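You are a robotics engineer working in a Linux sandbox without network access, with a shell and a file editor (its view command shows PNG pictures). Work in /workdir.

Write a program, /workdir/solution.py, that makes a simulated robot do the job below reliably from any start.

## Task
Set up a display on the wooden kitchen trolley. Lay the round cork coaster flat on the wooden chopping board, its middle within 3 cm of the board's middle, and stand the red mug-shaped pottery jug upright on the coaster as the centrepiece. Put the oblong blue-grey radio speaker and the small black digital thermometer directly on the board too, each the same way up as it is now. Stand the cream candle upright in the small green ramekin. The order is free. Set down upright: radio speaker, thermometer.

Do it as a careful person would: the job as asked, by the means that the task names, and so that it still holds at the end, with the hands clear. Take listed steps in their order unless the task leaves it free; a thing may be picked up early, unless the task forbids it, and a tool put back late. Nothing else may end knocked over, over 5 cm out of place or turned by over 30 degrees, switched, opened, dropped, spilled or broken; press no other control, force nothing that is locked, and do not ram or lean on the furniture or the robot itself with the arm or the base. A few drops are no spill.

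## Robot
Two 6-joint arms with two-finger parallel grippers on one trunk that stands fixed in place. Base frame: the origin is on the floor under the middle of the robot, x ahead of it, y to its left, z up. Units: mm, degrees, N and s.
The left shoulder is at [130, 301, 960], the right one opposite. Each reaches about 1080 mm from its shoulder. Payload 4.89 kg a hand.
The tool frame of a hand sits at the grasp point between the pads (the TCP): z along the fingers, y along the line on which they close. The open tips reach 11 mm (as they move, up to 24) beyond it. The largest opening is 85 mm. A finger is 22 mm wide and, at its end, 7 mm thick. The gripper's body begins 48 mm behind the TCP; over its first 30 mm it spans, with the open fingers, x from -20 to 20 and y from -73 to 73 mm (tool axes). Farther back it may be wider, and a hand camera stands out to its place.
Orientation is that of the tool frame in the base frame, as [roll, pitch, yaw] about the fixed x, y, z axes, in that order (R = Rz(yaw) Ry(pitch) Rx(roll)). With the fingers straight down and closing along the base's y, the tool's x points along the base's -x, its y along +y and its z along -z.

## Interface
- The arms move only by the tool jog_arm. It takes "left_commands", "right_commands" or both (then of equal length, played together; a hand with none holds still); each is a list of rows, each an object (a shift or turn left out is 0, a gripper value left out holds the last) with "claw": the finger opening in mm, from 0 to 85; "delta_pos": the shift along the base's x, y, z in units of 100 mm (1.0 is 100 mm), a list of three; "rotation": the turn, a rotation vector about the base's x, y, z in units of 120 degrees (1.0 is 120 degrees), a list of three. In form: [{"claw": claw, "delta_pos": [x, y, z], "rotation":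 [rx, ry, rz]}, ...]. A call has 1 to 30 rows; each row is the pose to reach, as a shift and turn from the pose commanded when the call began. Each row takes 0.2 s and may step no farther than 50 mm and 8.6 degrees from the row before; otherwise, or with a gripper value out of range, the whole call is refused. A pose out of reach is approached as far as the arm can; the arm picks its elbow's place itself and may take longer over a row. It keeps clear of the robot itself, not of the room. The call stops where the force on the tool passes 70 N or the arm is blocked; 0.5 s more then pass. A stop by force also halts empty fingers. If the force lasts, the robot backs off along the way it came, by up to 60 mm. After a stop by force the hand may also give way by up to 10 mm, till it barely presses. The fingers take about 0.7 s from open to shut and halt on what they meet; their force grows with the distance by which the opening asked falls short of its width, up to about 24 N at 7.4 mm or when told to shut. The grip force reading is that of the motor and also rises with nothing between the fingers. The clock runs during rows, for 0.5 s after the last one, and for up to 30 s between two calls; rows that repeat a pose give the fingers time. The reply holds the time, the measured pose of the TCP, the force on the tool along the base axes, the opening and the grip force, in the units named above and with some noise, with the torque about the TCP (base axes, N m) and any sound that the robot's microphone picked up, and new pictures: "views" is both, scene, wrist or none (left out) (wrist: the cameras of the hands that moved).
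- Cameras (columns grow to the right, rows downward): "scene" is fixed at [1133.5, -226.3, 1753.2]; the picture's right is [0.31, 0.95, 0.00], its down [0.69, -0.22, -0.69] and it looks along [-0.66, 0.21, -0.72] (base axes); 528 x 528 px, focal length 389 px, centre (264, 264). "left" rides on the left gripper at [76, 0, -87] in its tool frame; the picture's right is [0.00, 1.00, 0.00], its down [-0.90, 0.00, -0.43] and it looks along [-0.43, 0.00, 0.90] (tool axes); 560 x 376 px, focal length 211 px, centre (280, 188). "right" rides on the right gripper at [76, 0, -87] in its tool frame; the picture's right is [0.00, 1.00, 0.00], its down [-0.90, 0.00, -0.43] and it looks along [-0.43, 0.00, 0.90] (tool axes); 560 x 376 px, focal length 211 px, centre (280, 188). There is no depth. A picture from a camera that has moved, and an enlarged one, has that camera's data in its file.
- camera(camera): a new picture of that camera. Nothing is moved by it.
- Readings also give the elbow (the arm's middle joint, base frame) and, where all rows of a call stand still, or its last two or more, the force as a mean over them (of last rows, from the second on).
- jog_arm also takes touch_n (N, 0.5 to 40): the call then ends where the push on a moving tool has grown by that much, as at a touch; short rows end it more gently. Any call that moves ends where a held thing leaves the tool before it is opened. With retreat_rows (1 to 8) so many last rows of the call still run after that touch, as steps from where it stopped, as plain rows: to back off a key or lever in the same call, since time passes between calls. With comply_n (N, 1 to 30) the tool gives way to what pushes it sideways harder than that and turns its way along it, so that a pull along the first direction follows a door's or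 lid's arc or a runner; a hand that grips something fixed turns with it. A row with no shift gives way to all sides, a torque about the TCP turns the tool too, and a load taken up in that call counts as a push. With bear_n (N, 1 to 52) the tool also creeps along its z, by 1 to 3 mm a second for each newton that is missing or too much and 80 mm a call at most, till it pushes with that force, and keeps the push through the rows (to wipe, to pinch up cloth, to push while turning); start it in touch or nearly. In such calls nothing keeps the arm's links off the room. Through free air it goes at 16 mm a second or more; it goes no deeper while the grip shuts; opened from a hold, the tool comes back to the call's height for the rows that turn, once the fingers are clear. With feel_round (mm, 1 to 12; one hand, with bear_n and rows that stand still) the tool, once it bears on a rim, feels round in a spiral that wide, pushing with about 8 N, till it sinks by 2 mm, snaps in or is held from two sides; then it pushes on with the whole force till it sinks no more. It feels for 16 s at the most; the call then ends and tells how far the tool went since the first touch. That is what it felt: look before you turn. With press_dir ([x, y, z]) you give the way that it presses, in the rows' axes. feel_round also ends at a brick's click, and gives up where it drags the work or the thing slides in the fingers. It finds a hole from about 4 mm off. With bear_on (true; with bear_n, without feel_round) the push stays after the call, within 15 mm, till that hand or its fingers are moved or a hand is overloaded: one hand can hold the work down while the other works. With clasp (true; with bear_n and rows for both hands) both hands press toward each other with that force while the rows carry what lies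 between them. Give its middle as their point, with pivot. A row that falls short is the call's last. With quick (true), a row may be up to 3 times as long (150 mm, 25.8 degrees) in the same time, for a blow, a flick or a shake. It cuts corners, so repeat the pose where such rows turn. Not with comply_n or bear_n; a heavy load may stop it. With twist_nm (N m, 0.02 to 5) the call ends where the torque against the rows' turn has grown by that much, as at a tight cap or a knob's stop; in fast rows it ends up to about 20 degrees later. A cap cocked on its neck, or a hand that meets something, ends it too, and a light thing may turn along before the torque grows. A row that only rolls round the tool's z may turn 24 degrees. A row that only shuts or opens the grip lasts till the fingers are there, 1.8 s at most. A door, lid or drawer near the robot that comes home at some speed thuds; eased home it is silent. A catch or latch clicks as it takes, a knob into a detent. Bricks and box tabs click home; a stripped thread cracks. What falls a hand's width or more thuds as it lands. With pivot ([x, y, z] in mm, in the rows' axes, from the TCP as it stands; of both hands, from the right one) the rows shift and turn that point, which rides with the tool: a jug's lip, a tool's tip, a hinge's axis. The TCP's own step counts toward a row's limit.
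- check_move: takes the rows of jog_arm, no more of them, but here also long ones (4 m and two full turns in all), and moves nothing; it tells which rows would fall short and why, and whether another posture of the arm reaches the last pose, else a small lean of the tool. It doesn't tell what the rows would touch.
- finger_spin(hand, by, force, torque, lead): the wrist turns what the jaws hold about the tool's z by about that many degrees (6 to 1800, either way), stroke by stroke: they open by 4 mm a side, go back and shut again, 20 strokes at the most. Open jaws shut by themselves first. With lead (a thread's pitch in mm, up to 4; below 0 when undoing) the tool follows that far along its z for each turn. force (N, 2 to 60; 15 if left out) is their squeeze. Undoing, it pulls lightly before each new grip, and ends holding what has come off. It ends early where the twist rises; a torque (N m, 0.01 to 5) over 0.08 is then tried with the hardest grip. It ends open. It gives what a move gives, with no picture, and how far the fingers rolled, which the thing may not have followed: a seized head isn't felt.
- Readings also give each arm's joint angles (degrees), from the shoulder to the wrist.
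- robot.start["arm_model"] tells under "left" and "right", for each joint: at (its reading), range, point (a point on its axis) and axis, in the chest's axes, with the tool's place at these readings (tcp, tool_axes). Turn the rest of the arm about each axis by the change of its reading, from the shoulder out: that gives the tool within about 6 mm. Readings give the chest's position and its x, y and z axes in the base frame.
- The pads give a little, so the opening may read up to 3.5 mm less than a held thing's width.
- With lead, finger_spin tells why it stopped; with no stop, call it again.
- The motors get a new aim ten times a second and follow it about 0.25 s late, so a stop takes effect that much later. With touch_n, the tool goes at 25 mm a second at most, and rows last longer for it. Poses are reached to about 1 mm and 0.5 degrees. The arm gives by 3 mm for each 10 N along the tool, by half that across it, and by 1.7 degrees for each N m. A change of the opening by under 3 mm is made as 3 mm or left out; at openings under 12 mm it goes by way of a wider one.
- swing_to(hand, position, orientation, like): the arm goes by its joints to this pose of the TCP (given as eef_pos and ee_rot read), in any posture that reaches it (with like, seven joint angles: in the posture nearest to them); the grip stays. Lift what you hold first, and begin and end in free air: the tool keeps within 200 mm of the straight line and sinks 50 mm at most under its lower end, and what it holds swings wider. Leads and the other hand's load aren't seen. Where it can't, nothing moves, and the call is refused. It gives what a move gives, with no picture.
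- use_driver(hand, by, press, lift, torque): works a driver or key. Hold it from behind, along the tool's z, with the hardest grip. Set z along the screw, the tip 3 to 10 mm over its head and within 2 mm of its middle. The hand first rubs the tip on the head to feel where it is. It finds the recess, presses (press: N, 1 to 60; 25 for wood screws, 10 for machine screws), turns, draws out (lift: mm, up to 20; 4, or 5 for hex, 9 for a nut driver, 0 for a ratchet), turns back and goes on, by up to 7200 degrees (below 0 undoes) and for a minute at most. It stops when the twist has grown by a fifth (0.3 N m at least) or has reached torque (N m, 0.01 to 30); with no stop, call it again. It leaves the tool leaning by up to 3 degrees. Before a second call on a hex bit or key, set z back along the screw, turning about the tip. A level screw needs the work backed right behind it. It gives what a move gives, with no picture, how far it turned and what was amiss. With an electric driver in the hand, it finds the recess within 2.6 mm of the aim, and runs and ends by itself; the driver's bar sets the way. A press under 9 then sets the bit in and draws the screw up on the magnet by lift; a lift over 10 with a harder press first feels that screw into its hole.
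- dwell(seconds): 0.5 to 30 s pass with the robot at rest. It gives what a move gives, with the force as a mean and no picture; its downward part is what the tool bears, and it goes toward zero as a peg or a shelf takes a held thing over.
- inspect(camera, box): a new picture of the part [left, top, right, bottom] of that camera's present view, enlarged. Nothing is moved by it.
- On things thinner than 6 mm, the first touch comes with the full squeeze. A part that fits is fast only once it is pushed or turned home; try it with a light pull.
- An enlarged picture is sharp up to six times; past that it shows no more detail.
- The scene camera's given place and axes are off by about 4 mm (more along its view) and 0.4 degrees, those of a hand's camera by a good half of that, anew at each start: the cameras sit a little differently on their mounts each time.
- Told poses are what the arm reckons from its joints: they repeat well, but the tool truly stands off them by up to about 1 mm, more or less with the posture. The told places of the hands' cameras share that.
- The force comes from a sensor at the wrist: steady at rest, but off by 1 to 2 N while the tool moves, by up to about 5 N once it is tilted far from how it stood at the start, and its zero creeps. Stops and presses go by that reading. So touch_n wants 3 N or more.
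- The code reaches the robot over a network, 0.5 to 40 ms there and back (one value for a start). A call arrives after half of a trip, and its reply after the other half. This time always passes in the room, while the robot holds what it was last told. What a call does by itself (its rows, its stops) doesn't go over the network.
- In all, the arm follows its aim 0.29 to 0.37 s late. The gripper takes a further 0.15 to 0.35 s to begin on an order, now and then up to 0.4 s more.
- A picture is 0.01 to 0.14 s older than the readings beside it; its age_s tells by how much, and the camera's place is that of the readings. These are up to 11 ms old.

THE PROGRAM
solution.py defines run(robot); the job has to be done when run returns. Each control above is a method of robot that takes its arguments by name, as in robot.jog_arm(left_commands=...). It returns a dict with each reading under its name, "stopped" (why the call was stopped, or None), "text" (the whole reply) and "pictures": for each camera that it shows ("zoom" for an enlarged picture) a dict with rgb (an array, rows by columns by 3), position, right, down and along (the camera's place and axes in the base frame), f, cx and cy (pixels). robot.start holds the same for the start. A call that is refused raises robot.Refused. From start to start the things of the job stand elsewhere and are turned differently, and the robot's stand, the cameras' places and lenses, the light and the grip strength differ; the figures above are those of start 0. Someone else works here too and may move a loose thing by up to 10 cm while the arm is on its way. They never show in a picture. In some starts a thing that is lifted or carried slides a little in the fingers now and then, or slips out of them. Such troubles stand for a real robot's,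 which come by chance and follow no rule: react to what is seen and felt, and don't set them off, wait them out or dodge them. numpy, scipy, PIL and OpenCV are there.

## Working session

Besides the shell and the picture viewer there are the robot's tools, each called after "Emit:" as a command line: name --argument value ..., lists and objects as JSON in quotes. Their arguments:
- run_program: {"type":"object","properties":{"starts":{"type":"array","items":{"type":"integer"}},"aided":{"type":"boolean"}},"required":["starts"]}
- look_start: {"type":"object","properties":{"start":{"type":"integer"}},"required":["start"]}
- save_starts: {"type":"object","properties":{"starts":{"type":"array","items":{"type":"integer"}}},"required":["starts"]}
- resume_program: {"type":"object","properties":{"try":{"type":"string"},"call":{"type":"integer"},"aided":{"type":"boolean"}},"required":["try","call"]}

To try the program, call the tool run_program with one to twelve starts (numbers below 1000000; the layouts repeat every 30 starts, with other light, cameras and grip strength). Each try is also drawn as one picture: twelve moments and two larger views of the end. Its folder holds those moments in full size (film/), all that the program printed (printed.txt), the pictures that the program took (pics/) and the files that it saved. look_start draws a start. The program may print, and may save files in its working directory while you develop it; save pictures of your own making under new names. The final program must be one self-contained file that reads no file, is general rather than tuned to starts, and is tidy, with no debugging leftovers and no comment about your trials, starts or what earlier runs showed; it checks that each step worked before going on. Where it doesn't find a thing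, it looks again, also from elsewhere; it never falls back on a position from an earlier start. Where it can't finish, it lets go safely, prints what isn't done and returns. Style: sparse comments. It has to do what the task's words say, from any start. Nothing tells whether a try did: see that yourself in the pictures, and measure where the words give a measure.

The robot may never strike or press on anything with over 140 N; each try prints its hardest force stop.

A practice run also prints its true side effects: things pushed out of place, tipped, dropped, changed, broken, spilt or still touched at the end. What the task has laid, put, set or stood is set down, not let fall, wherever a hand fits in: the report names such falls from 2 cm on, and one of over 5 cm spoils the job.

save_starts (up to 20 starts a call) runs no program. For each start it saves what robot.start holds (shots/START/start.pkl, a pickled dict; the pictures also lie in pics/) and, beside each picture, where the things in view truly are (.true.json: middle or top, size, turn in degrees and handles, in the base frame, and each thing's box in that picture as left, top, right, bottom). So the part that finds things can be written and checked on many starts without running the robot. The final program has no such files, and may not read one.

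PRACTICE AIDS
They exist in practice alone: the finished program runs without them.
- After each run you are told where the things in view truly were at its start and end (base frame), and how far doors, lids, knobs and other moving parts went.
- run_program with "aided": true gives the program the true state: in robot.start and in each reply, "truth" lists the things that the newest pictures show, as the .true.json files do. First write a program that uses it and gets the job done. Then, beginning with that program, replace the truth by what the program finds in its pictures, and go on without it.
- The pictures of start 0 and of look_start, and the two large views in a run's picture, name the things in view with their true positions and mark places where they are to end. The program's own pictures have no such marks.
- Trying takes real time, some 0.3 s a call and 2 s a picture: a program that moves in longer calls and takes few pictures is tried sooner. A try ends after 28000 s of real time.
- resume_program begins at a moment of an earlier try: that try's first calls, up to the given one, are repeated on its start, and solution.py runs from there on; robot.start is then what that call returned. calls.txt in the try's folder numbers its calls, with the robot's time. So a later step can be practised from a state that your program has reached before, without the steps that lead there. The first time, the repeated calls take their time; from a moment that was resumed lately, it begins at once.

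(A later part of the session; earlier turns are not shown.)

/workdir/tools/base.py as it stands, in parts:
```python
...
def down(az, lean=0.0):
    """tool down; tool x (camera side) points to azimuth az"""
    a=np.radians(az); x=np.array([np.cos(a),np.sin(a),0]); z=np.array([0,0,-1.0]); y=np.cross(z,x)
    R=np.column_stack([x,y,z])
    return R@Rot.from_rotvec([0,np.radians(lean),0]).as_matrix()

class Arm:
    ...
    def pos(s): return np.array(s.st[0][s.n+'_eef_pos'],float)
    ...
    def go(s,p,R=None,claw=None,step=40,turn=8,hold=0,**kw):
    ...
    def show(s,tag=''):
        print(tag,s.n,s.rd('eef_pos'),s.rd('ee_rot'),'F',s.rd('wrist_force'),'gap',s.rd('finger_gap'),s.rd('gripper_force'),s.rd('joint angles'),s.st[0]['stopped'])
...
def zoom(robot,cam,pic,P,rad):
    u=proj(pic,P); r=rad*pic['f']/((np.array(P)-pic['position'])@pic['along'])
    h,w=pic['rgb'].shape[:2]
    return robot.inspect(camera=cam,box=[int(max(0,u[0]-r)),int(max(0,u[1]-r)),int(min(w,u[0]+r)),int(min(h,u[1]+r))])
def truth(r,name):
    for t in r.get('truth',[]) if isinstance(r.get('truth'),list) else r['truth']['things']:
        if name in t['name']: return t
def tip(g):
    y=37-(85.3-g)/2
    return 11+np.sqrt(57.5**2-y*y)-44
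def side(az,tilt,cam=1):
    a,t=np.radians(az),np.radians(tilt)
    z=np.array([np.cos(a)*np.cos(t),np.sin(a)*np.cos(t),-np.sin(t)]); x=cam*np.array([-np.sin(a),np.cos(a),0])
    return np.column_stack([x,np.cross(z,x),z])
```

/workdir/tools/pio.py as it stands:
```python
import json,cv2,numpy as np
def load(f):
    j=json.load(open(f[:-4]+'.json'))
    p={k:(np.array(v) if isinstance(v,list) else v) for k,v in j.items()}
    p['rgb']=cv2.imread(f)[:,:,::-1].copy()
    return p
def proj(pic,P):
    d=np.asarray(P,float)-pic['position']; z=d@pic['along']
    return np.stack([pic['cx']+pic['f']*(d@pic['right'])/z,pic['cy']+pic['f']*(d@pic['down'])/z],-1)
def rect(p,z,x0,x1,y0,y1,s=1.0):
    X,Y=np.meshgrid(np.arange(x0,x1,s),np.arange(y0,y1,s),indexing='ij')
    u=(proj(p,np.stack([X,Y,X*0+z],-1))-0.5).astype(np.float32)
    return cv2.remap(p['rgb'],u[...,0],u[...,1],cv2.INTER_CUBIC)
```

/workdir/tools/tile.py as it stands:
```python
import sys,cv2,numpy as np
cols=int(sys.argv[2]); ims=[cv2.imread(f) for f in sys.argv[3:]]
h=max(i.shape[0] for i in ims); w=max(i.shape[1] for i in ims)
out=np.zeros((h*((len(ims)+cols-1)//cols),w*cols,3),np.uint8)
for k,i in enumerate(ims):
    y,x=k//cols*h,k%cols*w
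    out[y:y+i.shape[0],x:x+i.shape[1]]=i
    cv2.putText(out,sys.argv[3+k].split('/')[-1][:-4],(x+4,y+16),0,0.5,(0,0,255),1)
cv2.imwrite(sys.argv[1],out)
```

Emit:
run_program --starts '[6]' --aided true

```text
start 6: the program ran to its end; ended at 62 s after 30 calls; force stops 1, the hardest at 81 N; side effects: table mat on the floor; table mat was dropped, not set down; cork coaster was let fall 88 cm into its place; picture: runs/005_start6/film.png
truly, at the start (base frame, mm): cork coaster middle [815.0, 100.0, 902.0], turned 0.0 degrees; chopping board middle [559.0, 206.0, 909.0], turned -2.0 degrees; pottery jug middle [816.0, 248.0, 950.0], turned 93.0 degrees; radio speaker middle [470.0, 495.0, 931.0], turned 0.0 degrees; room thermometer middle [407.0, 392.0, 927.0], turned -105.0 degrees; candle middle [471.0, 394.0, 950.0], turned -91.0 degrees; ramekin middle [622.0, 436.0, 922.0], turned 85.0 degrees; cocoa sachet middle [735.0, 461.0, 971.0], turned -69.0 degrees; cocoa sachet middle [748.0, 490.0, 974.0], turned -159.0 degrees; cocoa sachet middle [764.0, 448.0, 974.0], turned 21.0 degrees; sachet tin middle [756.0, 469.0, 957.0], turned -2.0 degrees; cocoa sachet middle [777.0, 477.0, 971.0], turned 111.0 degrees; onion middle [763.0, 377.0, 932.0], turned 0.0 degrees
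truly, at the end (base frame, mm): cork coaster middle [535.0, -129.0, 2.0], turned 63.0 degrees; chopping board middle [569.0, 223.0, 909.0], turned -1.0 degrees; pottery jug middle [825.0, 269.0, 950.0], turned 94.0 degrees; radio speaker middle [475.0, 510.0, 931.0], turned 1.0 degrees; room thermometer middle [414.0, 406.0, 927.0], turned -104.0 degrees; candle middle [478.0, 409.0, 950.0], turned -90.0 degrees; ramekin middle [628.0, 454.0, 922.0], turned 86.0 degrees; kitchen trolley drawer middle [599.0, 226.0, 804.0], slid to 0.0 (shut 0.0, open 280.0); onion middle [770.0, 397.0, 932.0], turned 1.0 degrees
truly, parts that move: kitchen trolley drawer slides from 0 (shut) to 280 (open) mm: 0 at the start, 0 to 0 on the way, 0 at the end
 89.4] None
{'name': 'cork coaster', 'centre': [817.0, 50.0, 948.0], 'size': [100.0, 100.0, 5.0], 'yaw': 0.0, 'tilt': 1, 'foot_top_z': [945.0, 951.0]}
 right [527.4, 24.8, 960.2] [97.9, 0.0, 162.0] F [-0.2, 3.3, -2.6] gap 4.9 39.9 [11.5, 42.7, 0.0, 120.5, 237.5, 30.5, 76.4] None
 right [528.1, 45.8, 942.9] [97.9, 0.0, 162.0] F [-0.1, 2.9, -2.2] gap 4.9 40.3 [14.2, 45.9, 0.0, 117.9, 239.1, 33.0, 77.7] None
 right [527.1, 44.5, 933.7] [97.9, 0.0, 162.0] F [-0.5, 3.1, -2.0] gap 4.9 40.3 [14.0, 47.2, 0.0, 117.8, 240.3, 32.9, 77.6] stopped in row 1 (right hand): the force on the tool changed by as much as was asked; the commanded pose now lies on the row's line, as far along as the tool got
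[527.78701445  44.93630824 934.6956563 ] {'name': 'cork coaster', 'centre': [543.0, 94.0, 927.0], 'size': [100.0, 100.0, 5.0], 'yaw': 0.0, 'tilt': 7, 'foot_top_z': [916.0, 937.0]}
 right [528.0, 44.5, 933.6] [97.9, 0.0, 162.0] F [0.2, 2.9, -2.0] gap 15.9 0.0 [14.0, 47.2, 0.0, 117.7, 240.2, 32.8, 77.6] None
{'name': 'cork coaster', 'centre': [543.0, 94.0, 924.0], 'size': [100.0, 100.0, 5.0], 'yaw': 0.0, 'tilt': 4, 'foot_top_z': [917.0, 931.0]}
 right [509.4, -12.1, 941.6] [97.9, 0.0, 162.0] F [0.0, 3.1, -2.4] gap 15.9 0.2 [6.9, 43.9, 0.0, 126.1, 241.7, 26.0, 73.5] None
{'name': 'cork coaster', 'centre': [529.0, -108.0, 192.0], 'size': [100.0, 100.0, 5.0], 'yaw': -4.0, 'tilt': 149, 'foot_top_z': [162.0, 222.0]}
 left [530.1, -93.2, 1000.2] [179.9, -0.1, 84.4] F [0.1, 0.0, -0.4] gap 20.3 0.0 [36.5, 28.3, 0.0, 75.2, 103.6, 90.2, -59.1] None
 left [530.3, -93.3, 955.3] [179.9, -0.1, 84.5] F [0.1, 0.6, 0.0] gap 20.3 0.0 [36.4, 30.1, 0.0, 79.3, 109.5, 90.1, -59.0] None
touch left [530.2, -93.1, 934.9] [179.9, -0.1, 84.5] F [0.3, -0.1, 0.8] gap 20.3 0.0 [36.4, 31.1, 0.0, 80.9, 112.1, 90.1, -59.0] None
bear left [529.8, -92.4, 923.6] [179.9, -0.1, 84.5] F [-0.1, 0.7, 0.6] gap 20.3 0.1 [36.4, 31.6, 0.0, 81.9, 113.6, 90.1, -59.1] None
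drag left [549.1, 39.3, 879.0] [-179.3, -2.0, 86.3] F [0.9, -2.8, -1.0] gap 20.3 0.0 [26.1, 26.2, 0.0, 97.7, 122.4, 91.5, -67.6] stopped in row 3 (left hand): the force on the tool passed its limit at 81 N (the readings are from after the stop); the commanded pose is now the measured one
{'name': 'cork coaster', 'centre': [535.0, -129.0, 2.0], 'size': [100.0, 100.0, 5.0], 'yaw': 63.0, 'tilt': 0, 'foot_top_z': [0.0, 5.0]}
{'name': 'cork coaster', 'centre': [535.0, -129.0, 2.0], 'size': [100.0, 100.0, 5.0], 'yaw': 63.0, 'tilt': 0, 'foot_top_z': [0.0, 5.0]}
```

View /workdir/out/a.png

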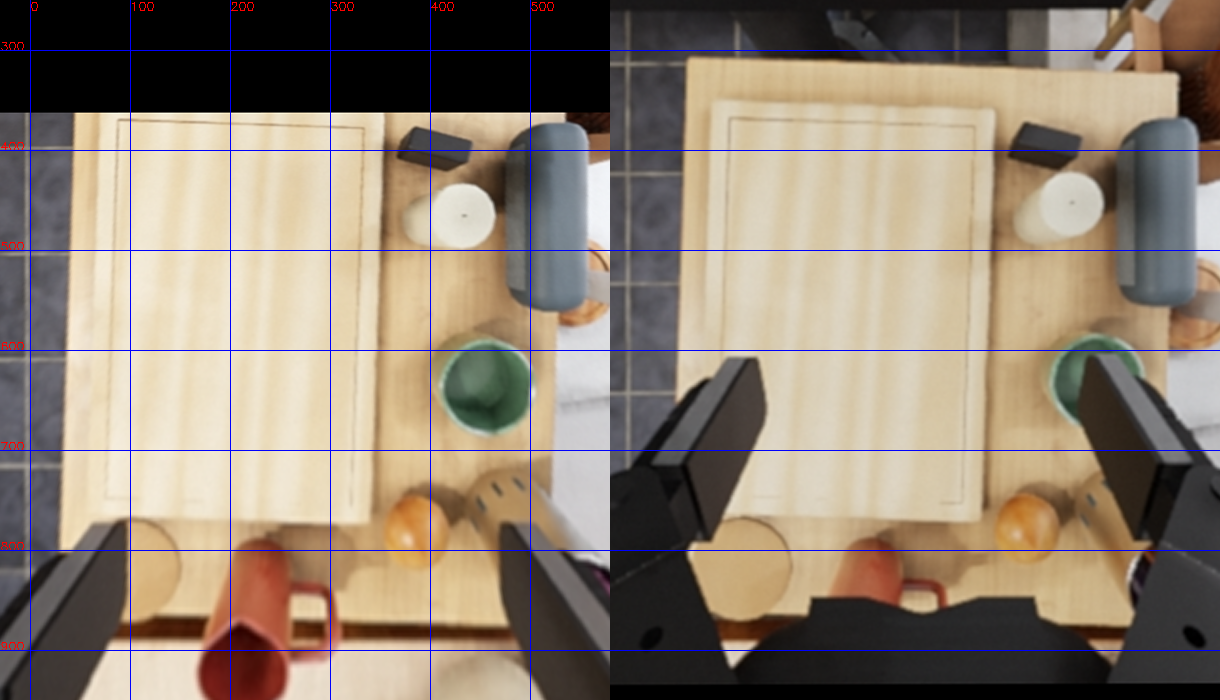

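```bash
cd /workdir; head -19 runs/005_start6/printed.txt | cut -c1-190; P=runs/005_start6/pics; python3 tools/tile.py out/a.png 3 $P/*zoom.png
```

```text
 left [815.0, 80.5, 1029.3] [179.9, -0.1, -180.0] F [-0.1, -0.1, 0.5] gap 85.3 0.1 [14.9, 50.4, 0.0, 33.7, 83.9, 90.1, 14.9] None
[815. 100. 902.]
 left [814.6, 114.7, 935.9] [-179.7, 0.0, 90.1] F [-0.1, 0.1, 0.6] gap 20.3 0.0 [12.5, 48.3, 0.0, 51.1, 99.1, 89.9, -77.3] None
touch left [815.3, 114.7, 928.8] [-179.8, 0.0, 90.2] F [-0.4, -0.2, 1.1] gap 20.3 0.0 [12.5, 48.6, 0.0, 51.7, 100.0, 90.0, -77.3] stopped in row 1 (left hand): the force on the tool changed 
bear left [815.3, 114.7, 928.7] [-179.9, 0.0, 90.2] F [-1.4, 0.3, 7.4] gap 20.3 0.0 [12.5, 48.5, 0.0, 51.9, 100.3, 90.0, -77.3] None
drag left [815.2, 55.8, 928.8] [-179.9, -0.1, 90.3] F [0.4, 2.5, 4.8] gap 20.3 0.7 [16.5, 52.9, 0.0, 43.7, 96.5, 90.0, -73.2] None
{'name': 'cork coaster', 'centre': [817.0, 51.0, 902.0], 'size': [100.0, 100.0, 5.0], 'yaw': 0.0, 'tilt': 0, 'foot_top_z': [900.0, 905.0]}
{'name': 'cork coaster', 'centre': [817.0, 50.0, 902.0], 'size': [100.0, 100.0, 5.0], 'yaw': 0.0, 'tilt': 0, 'foot_top_z': [900.0, 905.0]}
 right [655.0, -140.1, 1053.1] [90.2, 0.1, 161.8] F [-0.5, 3.0, -2.0] gap 85.3 0.2 [-9.4, 41.6, 0.0, 104.2, 234.7, 8.8, 88.8] None
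 right [776.9, -73.2, 903.6] [89.6, 0.0, 162.3] F [-0.1, 2.9, -2.7] gap 24.1 0.1 [-1.6, 69.5, 0.0, 72.0, 233.0, 16.2, 91.4] None
 right [801.5, 0.1, 903.9] [90.3, -0.1, 162.0] F [0.0, 2.8, -2.6] gap 24.1 0.2 [4.7, 72.7, 0.0, 63.2, 225.2, 22.8, 89.4] None
 right [801.5, 0.1, 903.9] [90.3, -0.1, 162.0] F [0.0, 2.7, -2.6] gap 4.9 40.2 [4.7, 72.7, 0.0, 63.2, 225.1, 22.8, 89.4] None
 right [801.3, -0.2, 948.0] [90.3, -0.1, 162.0] F [0.1, 2.9, -2.7] gap 4.9 40.2 [4.7, 68.0, 0.0, 65.5, 222.7, 22.8, 89.4] None
{'name': 'cork coaster', 'centre': [817.0, 50.0, 948.0], 'size': [100.0, 100.0, 5.0], 'yaw': 0.0, 'tilt': 1, 'foot_top_z': [945.0, 951.0]}
 right [527.4, 24.8, 960.2] [97.9, 0.0, 162.0] F [-0.2, 3.3, -2.6] gap 4.9 39.9 [11.5, 42.7, 0.0, 120.5, 237.5, 30.5, 76.4] None
 right [528.1, 45.8, 942.9] [97.9, 0.0, 162.0] F [-0.1, 2.9, -2.2] gap 4.9 40.3 [14.2, 45.9, 0.0, 117.9, 239.1, 33.0, 77.7] None
 right [527.1, 44.5, 933.7] [97.9, 0.0, 162.0] F [-0.5, 3.1, -2.0] gap 4.9 40.3 [14.0, 47.2, 0.0, 117.8, 240.3, 32.9, 77.6] stopped in row 1 (right hand): the force on the tool changed by as
[527.78701445  44.93630824 934.6956563 ] {'name': 'cork coaster', 'centre': [543.0, 94.0, 927.0], 'size': [100.0, 100.0, 5.0], 'yaw': 0.0, 'tilt': 7, 'foot_top_z': [916.0, 937.0]}
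 right [528.0, 44.5, 933.6] [97.9, 0.0, 162.0] F [0.2, 2.9, -2.0] gap 15.9 0.0 [14.0, 47.2, 0.0, 117.7, 240.2, 32.8, 77.6] None
```

View /workdir/out/a.png

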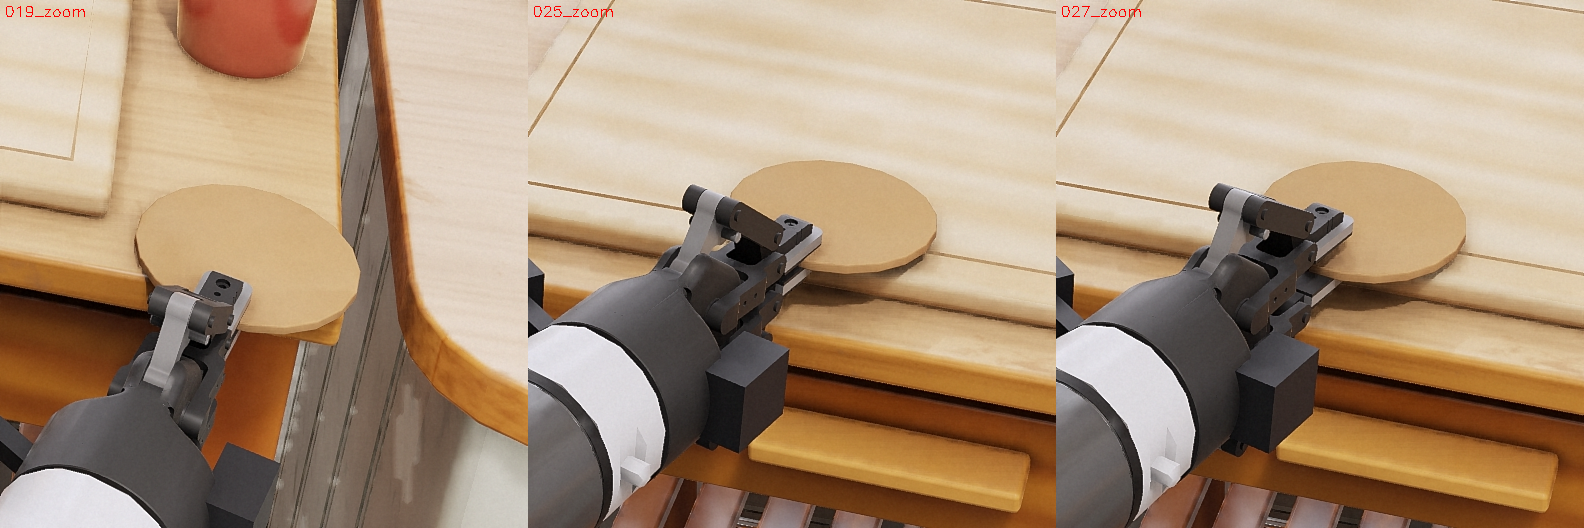

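```bash
cd /workdir; cat runs/005_start6/calls.txt | head -20 | tr '\n' ';'; cat > tools/e4.py <<'E'
def run(robot):
    st=[robot.start]; L=Arm(robot,'left',st); Rr=Arm(robot,'right',st); Rr.claw=0
    sc=robot.camera(camera='scene')['pictures']['scene']
    bc=np.array([559,206,918.]); az=65
    u=np.array([np.cos(np.radians(az)),np.sin(np.radians(az)),0])
    R2=side(az,28,1)
    far=bc+u*50; tcp=far-R2[:,2]*(78+24)+[0,0,2.5]
    Rr.go([770,20,975],R2,step=25); Rr.show()
    Rr.go(tcp+[0,0,8],R2,step=30); Rr.show()
    r=Rr.go(tcp+[0,0,-6],R2,touch_n=3,views='wrist'); Rr.show(); print(tcp,truth(r,'coaster'))
    T0=Rr.pos+R2[:,2]*24
    r=Rr.go(Rr.pos,claw=36,hold=2,views='wrist'); Rr.show(); print(truth(r,'coaster'))
    zoom(robot,'scene',sc,tcp,120)
    R3=side(az,50,1); dn=R3[:,1]*np.sign(-R3[2,1])
    T=T0-u*8; T[2]=918+8
    p=T-R3[:,2]*tip(36)-dn*18
    r=Rr.go(p,R3,step=5,turn=3,views='wrist'); Rr.show(); print(truth(r,'coaster'))
    zoom(robot,'scene',sc,tcp,120)
    r=Rr.go(p-u*45,R3,step=6,views='wrist'); Rr.show(); print(truth(r,'coaster'))
    zoom(robot,'scene',sc,tcp,120)
    r=Rr.go(Rr.pos+[0,0,100],views='wrist'); Rr.show(); print(truth(r,'coaster'))
E
cat tools/base.py tools/e4.py > solution.py
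```

```text
1 1.1 s jog_arm;2 2.9 s jog_arm;3 5.4 s jog_arm;4 8.5 s jog_arm;5 9.8 s jog_arm;6 11.5 s jog_arm;7 15.2 s jog_arm;8 17.2 s jog_arm;9 20.4 s jog_arm;10 23.9 s jog_arm;11 25.8 s jog_arm;12 29.6 s jog_arm;13 31.5 s jog_arm;14 31.6 s inspect;15 32.9 s jog_arm;16 35.8 s jog_arm;17 36.9 s jog_arm;18 38.3 s jog_arm;19 38.4 s inspect;20 40.1 s jog_arm;
```

Emit:
resume_program --try "runs/005_start6" --call 15 --aided true

```text
start 6: the program ran to its end; ended at 47 s after 11 calls; force stops 0; side effects: none; picture: runs/006_start6/film.png
truly, at the start (base frame, mm): cork coaster middle [815.0, 100.0, 902.0], turned 0.0 degrees; chopping board middle [559.0, 206.0, 909.0], turned -2.0 degrees; pottery jug middle [816.0, 248.0, 950.0], turned 93.0 degrees; radio speaker middle [470.0, 495.0, 931.0], turned 0.0 degrees; room thermometer middle [407.0, 392.0, 927.0], turned -105.0 degrees; candle middle [471.0, 394.0, 950.0], turned -91.0 degrees; ramekin middle [622.0, 436.0, 922.0], turned 85.0 degrees; cocoa sachet middle [735.0, 461.0, 971.0], turned -69.0 degrees; cocoa sachet middle [748.0, 490.0, 974.0], turned -159.0 degrees; cocoa sachet middle [764.0, 448.0, 974.0], turned 21.0 degrees; sachet tin middle [756.0, 469.0, 957.0], turned -2.0 degrees; cocoa sachet middle [777.0, 477.0, 971.0], turned 111.0 degrees; onion middle [763.0, 377.0, 932.0], turned 0.0 degrees
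truly, at the end (base frame, mm): cork coaster middle [562.0, 215.0, 920.0], turned -7.0 degrees; chopping board middle [559.0, 206.0, 909.0], turned -2.0 degrees; pottery jug middle [816.0, 248.0, 950.0], turned 93.0 degrees; radio speaker middle [470.0, 495.0, 931.0], turned 0.0 degrees; room thermometer middle [407.0, 392.0, 927.0], turned -105.0 degrees; candle middle [471.0, 394.0, 950.0], turned -91.0 degrees; ramekin middle [622.0, 436.0, 922.0], turned 85.0 degrees; kitchen trolley drawer middle [590.0, 209.0, 804.0], slid to 0.0 (shut 0.0, open 280.0); cocoa sachet middle [735.0, 461.0, 971.0], turned -69.0 degrees; cocoa sachet middle [764.0, 448.0, 974.0], turned 21.0 degrees; cocoa sachet middle [748.0, 490.0, 974.0], turned -159.0 degrees; cocoa sachet middle [777.0, 477.0, 971.0], turned 111.0 degrees; sachet tin middle [756.0, 469.0, 957.0], turned -2.0 degrees; onion middle [764.0, 377.0, 932.0], turned 0.0 degrees; wooden spoon middle [914.0, 450.0, 1043.0], turned -180.0 degrees; wooden turner middle [935.0, 415.0, 1042.0], turned -126.0 degrees
truly, parts that move: kitchen trolley drawer slides from 0 (shut) to 280 (open) mm: 0 at the start, 0 to 0 on the way, 0 at the end
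 right [769.6, 19.5, 975.4] [118.0, -0.1, 154.7] F [-0.1, 3.1, -1.9] gap 4.9 40.1 [10.1, 42.7, 0.0, 88.2, 178.4, 43.9, 56.6] None
 right [542.2, 170.1, 976.6] [117.9, 0.0, 155.1] F [-0.2, 2.6, -1.5] gap 4.9 40.0 [31.4, 34.5, 0.0, 106.5, 198.6, 60.7, 72.7] None
 right [541.9, 170.0, 966.9] [117.9, 0.0, 155.1] F [0.0, 2.7, -0.7] gap 4.9 39.9 [31.4, 35.5, 0.0, 106.7, 199.8, 60.7, 72.7] stopped in row 1 (right hand): the force on the tool changed by as much as was asked; the commanded pose now lies on the row's line, as far along as the tool got
[542.06963584 169.6927169  968.3860994 ] {'name': 'cork coaster', 'centre': [561.0, 213.0, 943.0], 'size': [100.0, 100.0, 5.0], 'yaw': -9.0, 'tilt': 27, 'foot_top_z': [911.0, 974.0]}
 right [541.9, 170.0, 967.4] [117.9, 0.0, 155.1] F [-0.1, 2.6, -1.6] gap 36.0 0.0 [31.4, 35.5, 0.0, 106.7, 199.7, 60.6, 72.7] None
{'name': 'cork coaster', 'centre': [560.0, 210.0, 936.0], 'size': [100.0, 100.0, 5.0], 'yaw': -8.0, 'tilt': 18, 'foot_top_z': [913.0, 958.0]}
 right [547.1, 180.8, 955.1] [140.2, 0.1, 155.3] F [-0.6, 2.0, -0.7] gap 36.0 0.1 [35.1, 31.2, 0.0, 96.8, 163.7, 71.3, 65.8] None
{'name': 'cork coaster', 'centre': [563.0, 217.0, 930.0], 'size': [100.0, 100.0, 5.0], 'yaw': -7.0, 'tilt': 12, 'foot_top_z': [916.0, 945.0]}
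 right [528.2, 141.0, 955.8] [140.1, 0.2, 154.8] F [-0.1, 2.3, -0.5] gap 36.0 0.0 [33.0, 26.4, 0.0, 104.6, 166.5, 70.4, 64.5] None
{'name': 'cork coaster', 'centre': [562.0, 215.0, 920.0], 'size': [100.0, 100.0, 5.0], 'yaw': -7.0, 'tilt': 0, 'foot_top_z': [918.0, 923.0]}
 right [527.7, 140.8, 1055.8] [140.2, 0.1, 154.8] F [-0.6, 2.5, -1.1] gap 36.0 0.2 [33.0, 18.6, 0.0, 98.6, 152.5, 70.4, 64.5] None
{'name': 'cork coaster', 'centre': [562.0, 215.0, 920.0], 'size': [100.0, 100.0, 5.0], 'yaw': -7.0, 'tilt': 0, 'foot_top_z': [918.0, 923.0]}
```

```bash
cd /workdir
cat > tools/e5.py <<'E'
import json
LOG=[]
def snap(robot,tag,box=(140,20,420,208),cam='left'):
    r=robot.inspect(camera=cam,box=list(box)); p=r['pictures']['zoom']
    n=len(LOG); cv2.imwrite(f'v{n:02d}_{tag}.png',p['rgb'][:,:,::-1])
    d={k:(v.tolist() if hasattr(v,'tolist') else v) for k,v in p.items() if k!='rgb'}
    d['truth']=r.get('truth'); d['tcp']=r.get('left_eef_pos'); d['rot']=r.get('left_ee_rot')
    json.dump(d,open(f'v{n:02d}_{tag}.json','w')); LOG.append(tag)
    return r
def run(robot):
    st=[robot.start]; L=Arm(robot,'left',st); Rr=Arm(robot,'right',st)
    sc=robot.start['pictures']['scene']
    Rr.go([450,-400,1200])
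    T={}
    for tag,p,az in (('s0',[450,290,1300],180),('s1',[700,290,1300],180),('s2',[580,160,1300],90),('s3',[580,410,1300],270)):
        L.go(p,down(az,0),hold=1); L.show(); r=snap(robot,tag,(120,0,440,215))
        for t in r['truth']: T[t['name']]=t
    for n,h in (('jug',100),('candle',100),('speaker',62),('thermometer',55),('ramekin',44),('coaster',5)):
        t=[t for k,t in T.items() if n in k][0]; c=np.array(t['centre'])
        az={'jug':270,'candle':200,'speaker':180,'thermometer':130,'ramekin':220,'coaster':180}[n]
        R=down(az)
        L.go(np.array([c[0],c[1],1090])-R[:,0]*30,R,hold=1); L.show()
        snap(robot,n,(120,40,440,255))
    L.go([560,400,1350],down(180))
    for n,h in (('jug',100),('candle',100),('speaker',62),('thermometer',55),('ramekin',44)):
        t=[t for k,t in T.items() if n in k][0]; c=np.array(t['centre'])
        u=proj(sc,c); r=(110 if n=='speaker' else 75)*sc['f']/((c-sc['position'])@sc['along'])
        snap(robot,'sc'+n,[int(u[0]-r),int(u[1]-r),int(min(528,u[0]+r)),int(min(528,u[1]+r))],'scene')
E
cat tools/base.py tools/e5.py > solution.py
```

```text
(no output)
```

Emit:
run_program --starts '[15]' --aided true

```text
start 15: the program ran to its end; ended at 32 s after 27 calls; force stops 0; side effects: none; picture: runs/007_start15/film.png
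truly, at the start (base frame, mm): cork coaster middle [815.0, 79.0, 902.0], turned 163.0 degrees; chopping board middle [490.0, 214.0, 909.0], turned 179.0 degrees; pottery jug middle [804.0, 246.0, 950.0], turned 11.0 degrees; radio speaker middle [470.0, 495.0, 931.0], turned 0.0 degrees; room thermometer middle [337.0, 461.0, 927.0], turned -110.0 degrees; candle middle [490.0, 415.0, 950.0], turned 172.0 degrees; ramekin middle [635.0, 470.0, 922.0], turned 110.0 degrees; cocoa sachet middle [735.0, 461.0, 971.0], turned -69.0 degrees; cocoa sachet middle [748.0, 490.0, 974.0], turned -159.0 degrees; cocoa sachet middle [764.0, 448.0, 974.0], turned 21.0 degrees
truly, at the end (base frame, mm): cork coaster middle [815.0, 79.0, 902.0], turned 163.0 degrees; chopping board middle [490.0, 214.0, 909.0], turned 179.0 degrees; pottery jug middle [804.0, 246.0, 950.0], turned 11.0 degrees; radio speaker middle [470.0, 495.0, 931.0], turned 0.0 degrees; room thermometer middle [337.0, 461.0, 927.0], turned -110.0 degrees; candle middle [490.0, 415.0, 950.0], turned 172.0 degrees; ramekin middle [635.0, 470.0, 922.0], turned 110.0 degrees; cocoa sachet middle [735.0, 461.0, 971.0], turned -69.0 degrees; cocoa sachet middle [748.0, 490.0, 974.0], turned -159.0 degrees; cocoa sachet middle [764.0, 448.0, 974.0], turned 21.0 degrees; cocoa sachet middle [777.0, 477.0, 971.0], turned 111.0 degrees
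truly, parts that move: kitchen trolley drawer slides from 0 (shut) to 280 (open) mm: 0 at the start, 0 to 0 on the way, 0 at the end
 left [450.2, 289.9, 1299.8] [-180.0, 0.0, 179.8] F [-0.4, 0.2, -0.3] gap 85.1 0.0 [-0.6, -9.2, 0.0, 74.8, 65.6, 90.0, -0.7] None
 left [700.2, 290.5, 1300.3] [180.0, -0.1, -179.7] F [-1.1, 0.0, 0.3] gap 85.1 0.0 [-0.4, 29.8, 0.0, 27.2, 56.8, 90.0, -0.1] None
 left [579.7, 159.8, 1300.3] [179.9, 0.1, 89.8] F [0.1, 0.1, -0.1] gap 85.1 0.1 [13.2, 15.4, 0.0, 48.4, 64.0, 89.9, -76.9] None
 left [579.8, 279.2, 1299.8] [-179.7, -0.1, 3.8] F [-0.6, 0.1, 0.0] gap 85.1 0.1 [0.9, 8.7, 0.0, 56.9, 65.7, 90.3, -175.3] None
 left [581.6, 277.5, 1298.7] [-179.7, -0.1, 3.4] F [-0.3, 0.2, -0.2] gap 85.1 0.1 [1.1, 9.0, 0.0, 56.9, 65.9, 90.3, -175.5] None
 left [581.5, 277.1, 1298.0] [-179.7, -0.1, 3.4] F [-0.5, 0.4, 0.2] gap 85.1 0.0 [1.1, 8.9, 0.0, 57.0, 66.0, 90.3, -175.5] None
 left [499.8, 494.8, 1090.1] [180.0, -0.1, -179.9] F [0.2, 0.0, 0.3] gap 85.1 0.0 [-27.1, -8.5, 0.0, 105.6, 96.9, 90.0, -27.1] None
 left [356.5, 438.3, 1089.4] [-179.7, -0.1, 129.9] F [-0.3, -0.1, -0.6] gap 85.1 0.1 [-30.3, -32.0, 0.0, 120.3, 88.0, 90.0, -80.4] None
 left [657.7, 488.9, 1090.3] [179.9, 0.3, -140.1] F [-0.5, 0.1, -0.6] gap 85.1 0.0 [-19.4, 13.0, 0.0, 83.1, 96.4, 90.2, 20.5] None
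 left [835.3, 96.8, 1089.0] [-179.7, 0.4, -178.1] F [-0.6, -0.3, -0.2] gap 85.1 0.2 [13.4, 59.9, 0.0, 6.5, 66.9, 89.8, 15.3] None
```

```bash
cd /workdir; P=runs/007_start15; ls $P | tr '\n' ' '; python3 tools/tile.py out/a.png 3 $P/v0[0126789]*.png $P/v03*.png; python3 tools/tile.py out/b.png 3 $P/v1*.png
```

```text
calls.txt film film.png pics printed.txt solution.py v00_s0.json v00_s0.png v01_s1.json v01_s1.png v02_s2.json v02_s2.png v03_s3.json v03_s3.png v04_jug.json v04_jug.png v05_candle.json v05_candle.png v06_speaker.json v06_speaker.png v07_thermometer.json v07_thermometer.png v08_ramekin.json v08_ramekin.png v09_coaster.json v09_coaster.png v10_scjug.json v10_scjug.png v11_sccandle.json v11_sccandle.png v12_scspeaker.json v12_scspeaker.png v13_scthermometer.json v13_scthermometer.png v14_scramekin.json v14_scramekin.png 
```

View /workdir/out/a.png

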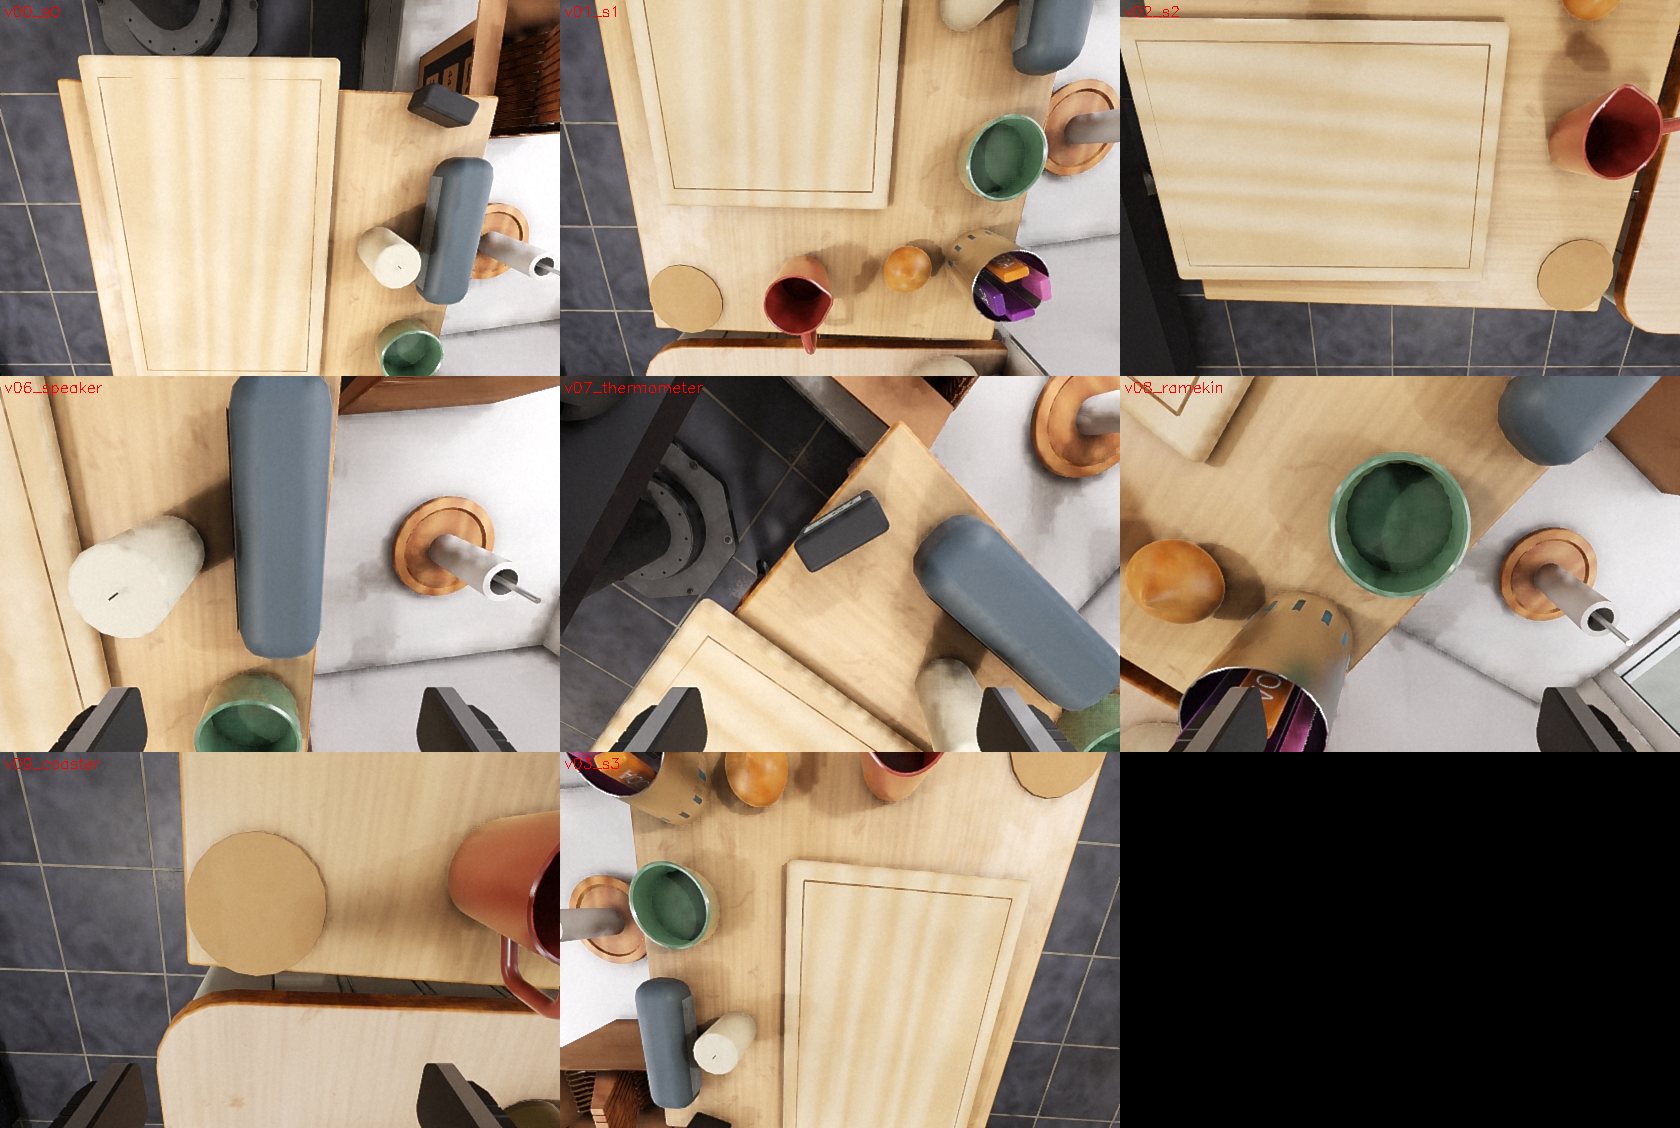

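View /workdir/out/b.png

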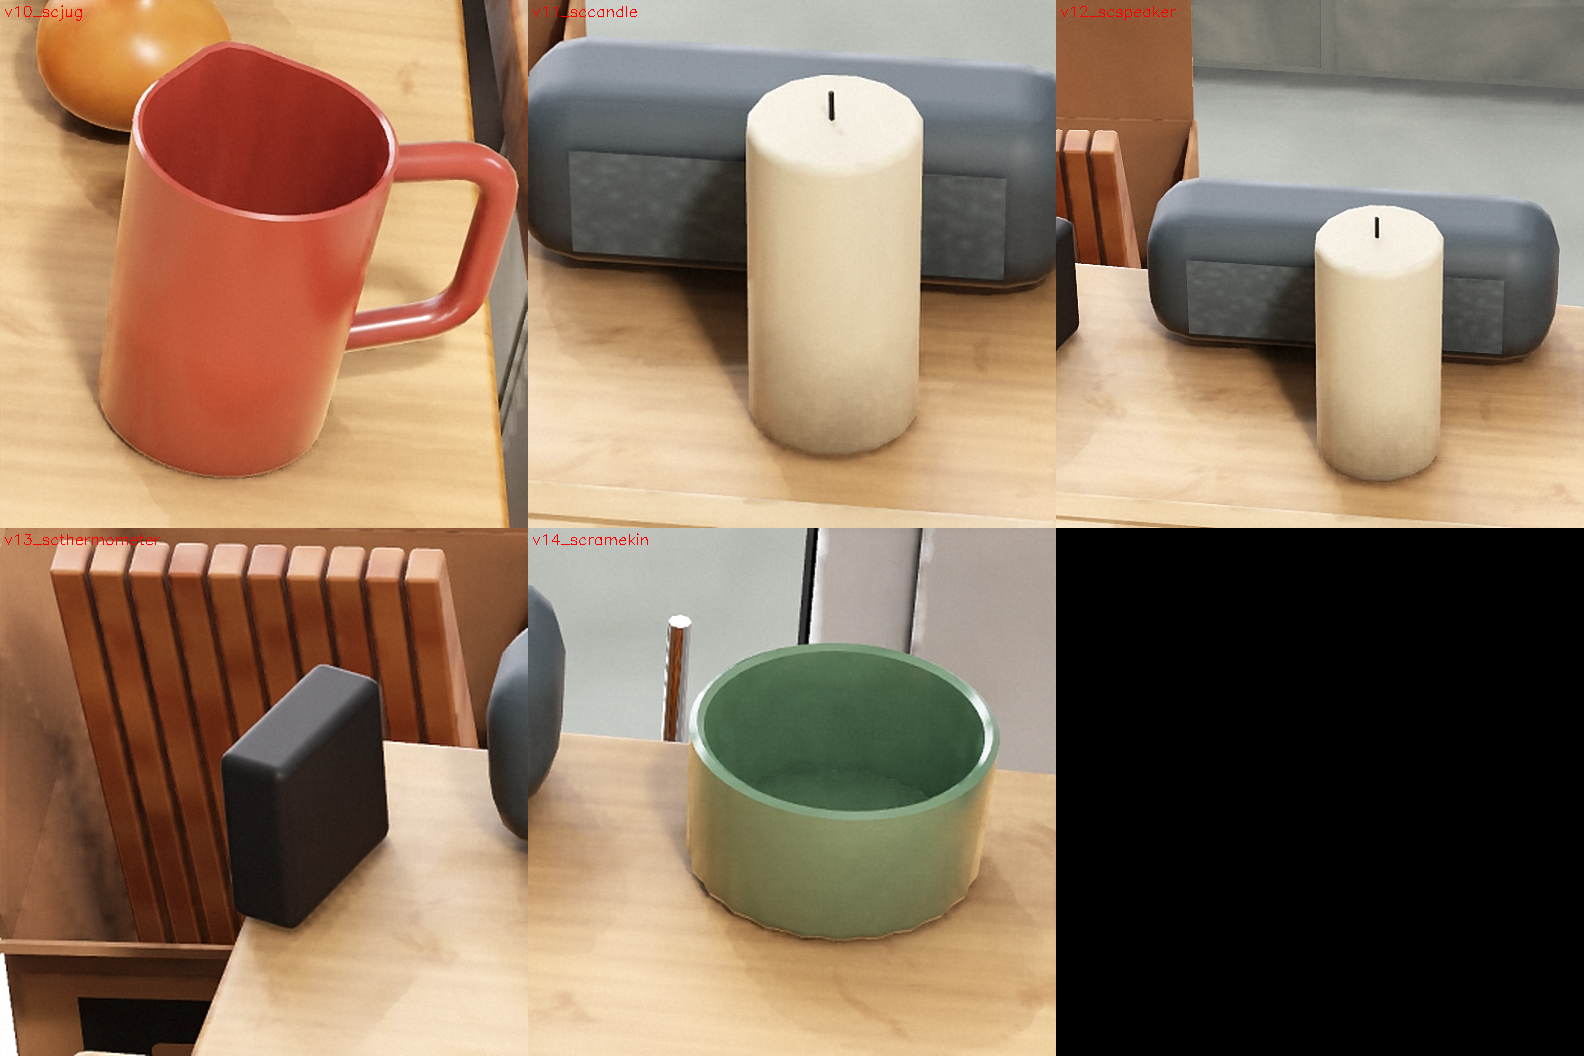

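```bash
cd /workdir
python3 - <<'E'
s=open('tools/e5.py').read()
s=s[:s.index('def run')]+'''
def turn(L,p,az):
    a0=np.degrees(np.arctan2(L.R[1,0],L.R[0,0]))%360
    if abs(az-a0)>160: L.go((L.pos+p)/2,down((az+a0)/2))
    L.go(p,down(az),hold=1)
def run(robot):
    st=[robot.start]; L=Arm(robot,'left',st); Rr=Arm(robot,'right',st)
    Rr.go([450,-400,1200])
    T={}
    for tag,p,az in (('s0',[400,300,1300],180),('s1',[680,300,1300],180),('s2',[570,270,1300],90),('s3',[570,330,1300],270)):
        turn(L,np.array(p),az); r=snap(robot,tag,(120,0,440,215))
        for t in r['truth']: T[t['name']]=t
    rng=np.random.default_rng(int(L.pos[0]*10+robot.start['left_eef_pos'][0]*10))
    for n,h in (('jug',100),('candle',100),('speaker',62),('thermometer',55),('ramekin',44),('coaster',5)):
        t=[t for k,t in T.items() if n in k][0]; c=np.array(t['centre'])
        az={'jug':rng.choice([135,225]),'candle':rng.uniform(90,270),'speaker':180+(t['yaw']+90)%180-90,'thermometer':180+(t['yaw']+90)%180-90,'ramekin':rng.uniform(150,270),'coaster':rng.choice([90,180])}[n]
        turn(L,np.array([c[0],c[1],1075 if n!='coaster' else 1050]),az)
        snap(robot,n,(130,60,430,262))
'''
open('tools/e6.py','w').write(s)
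E
cat tools/base.py tools/e6.py > solution.py
```

```text
(no output)
```

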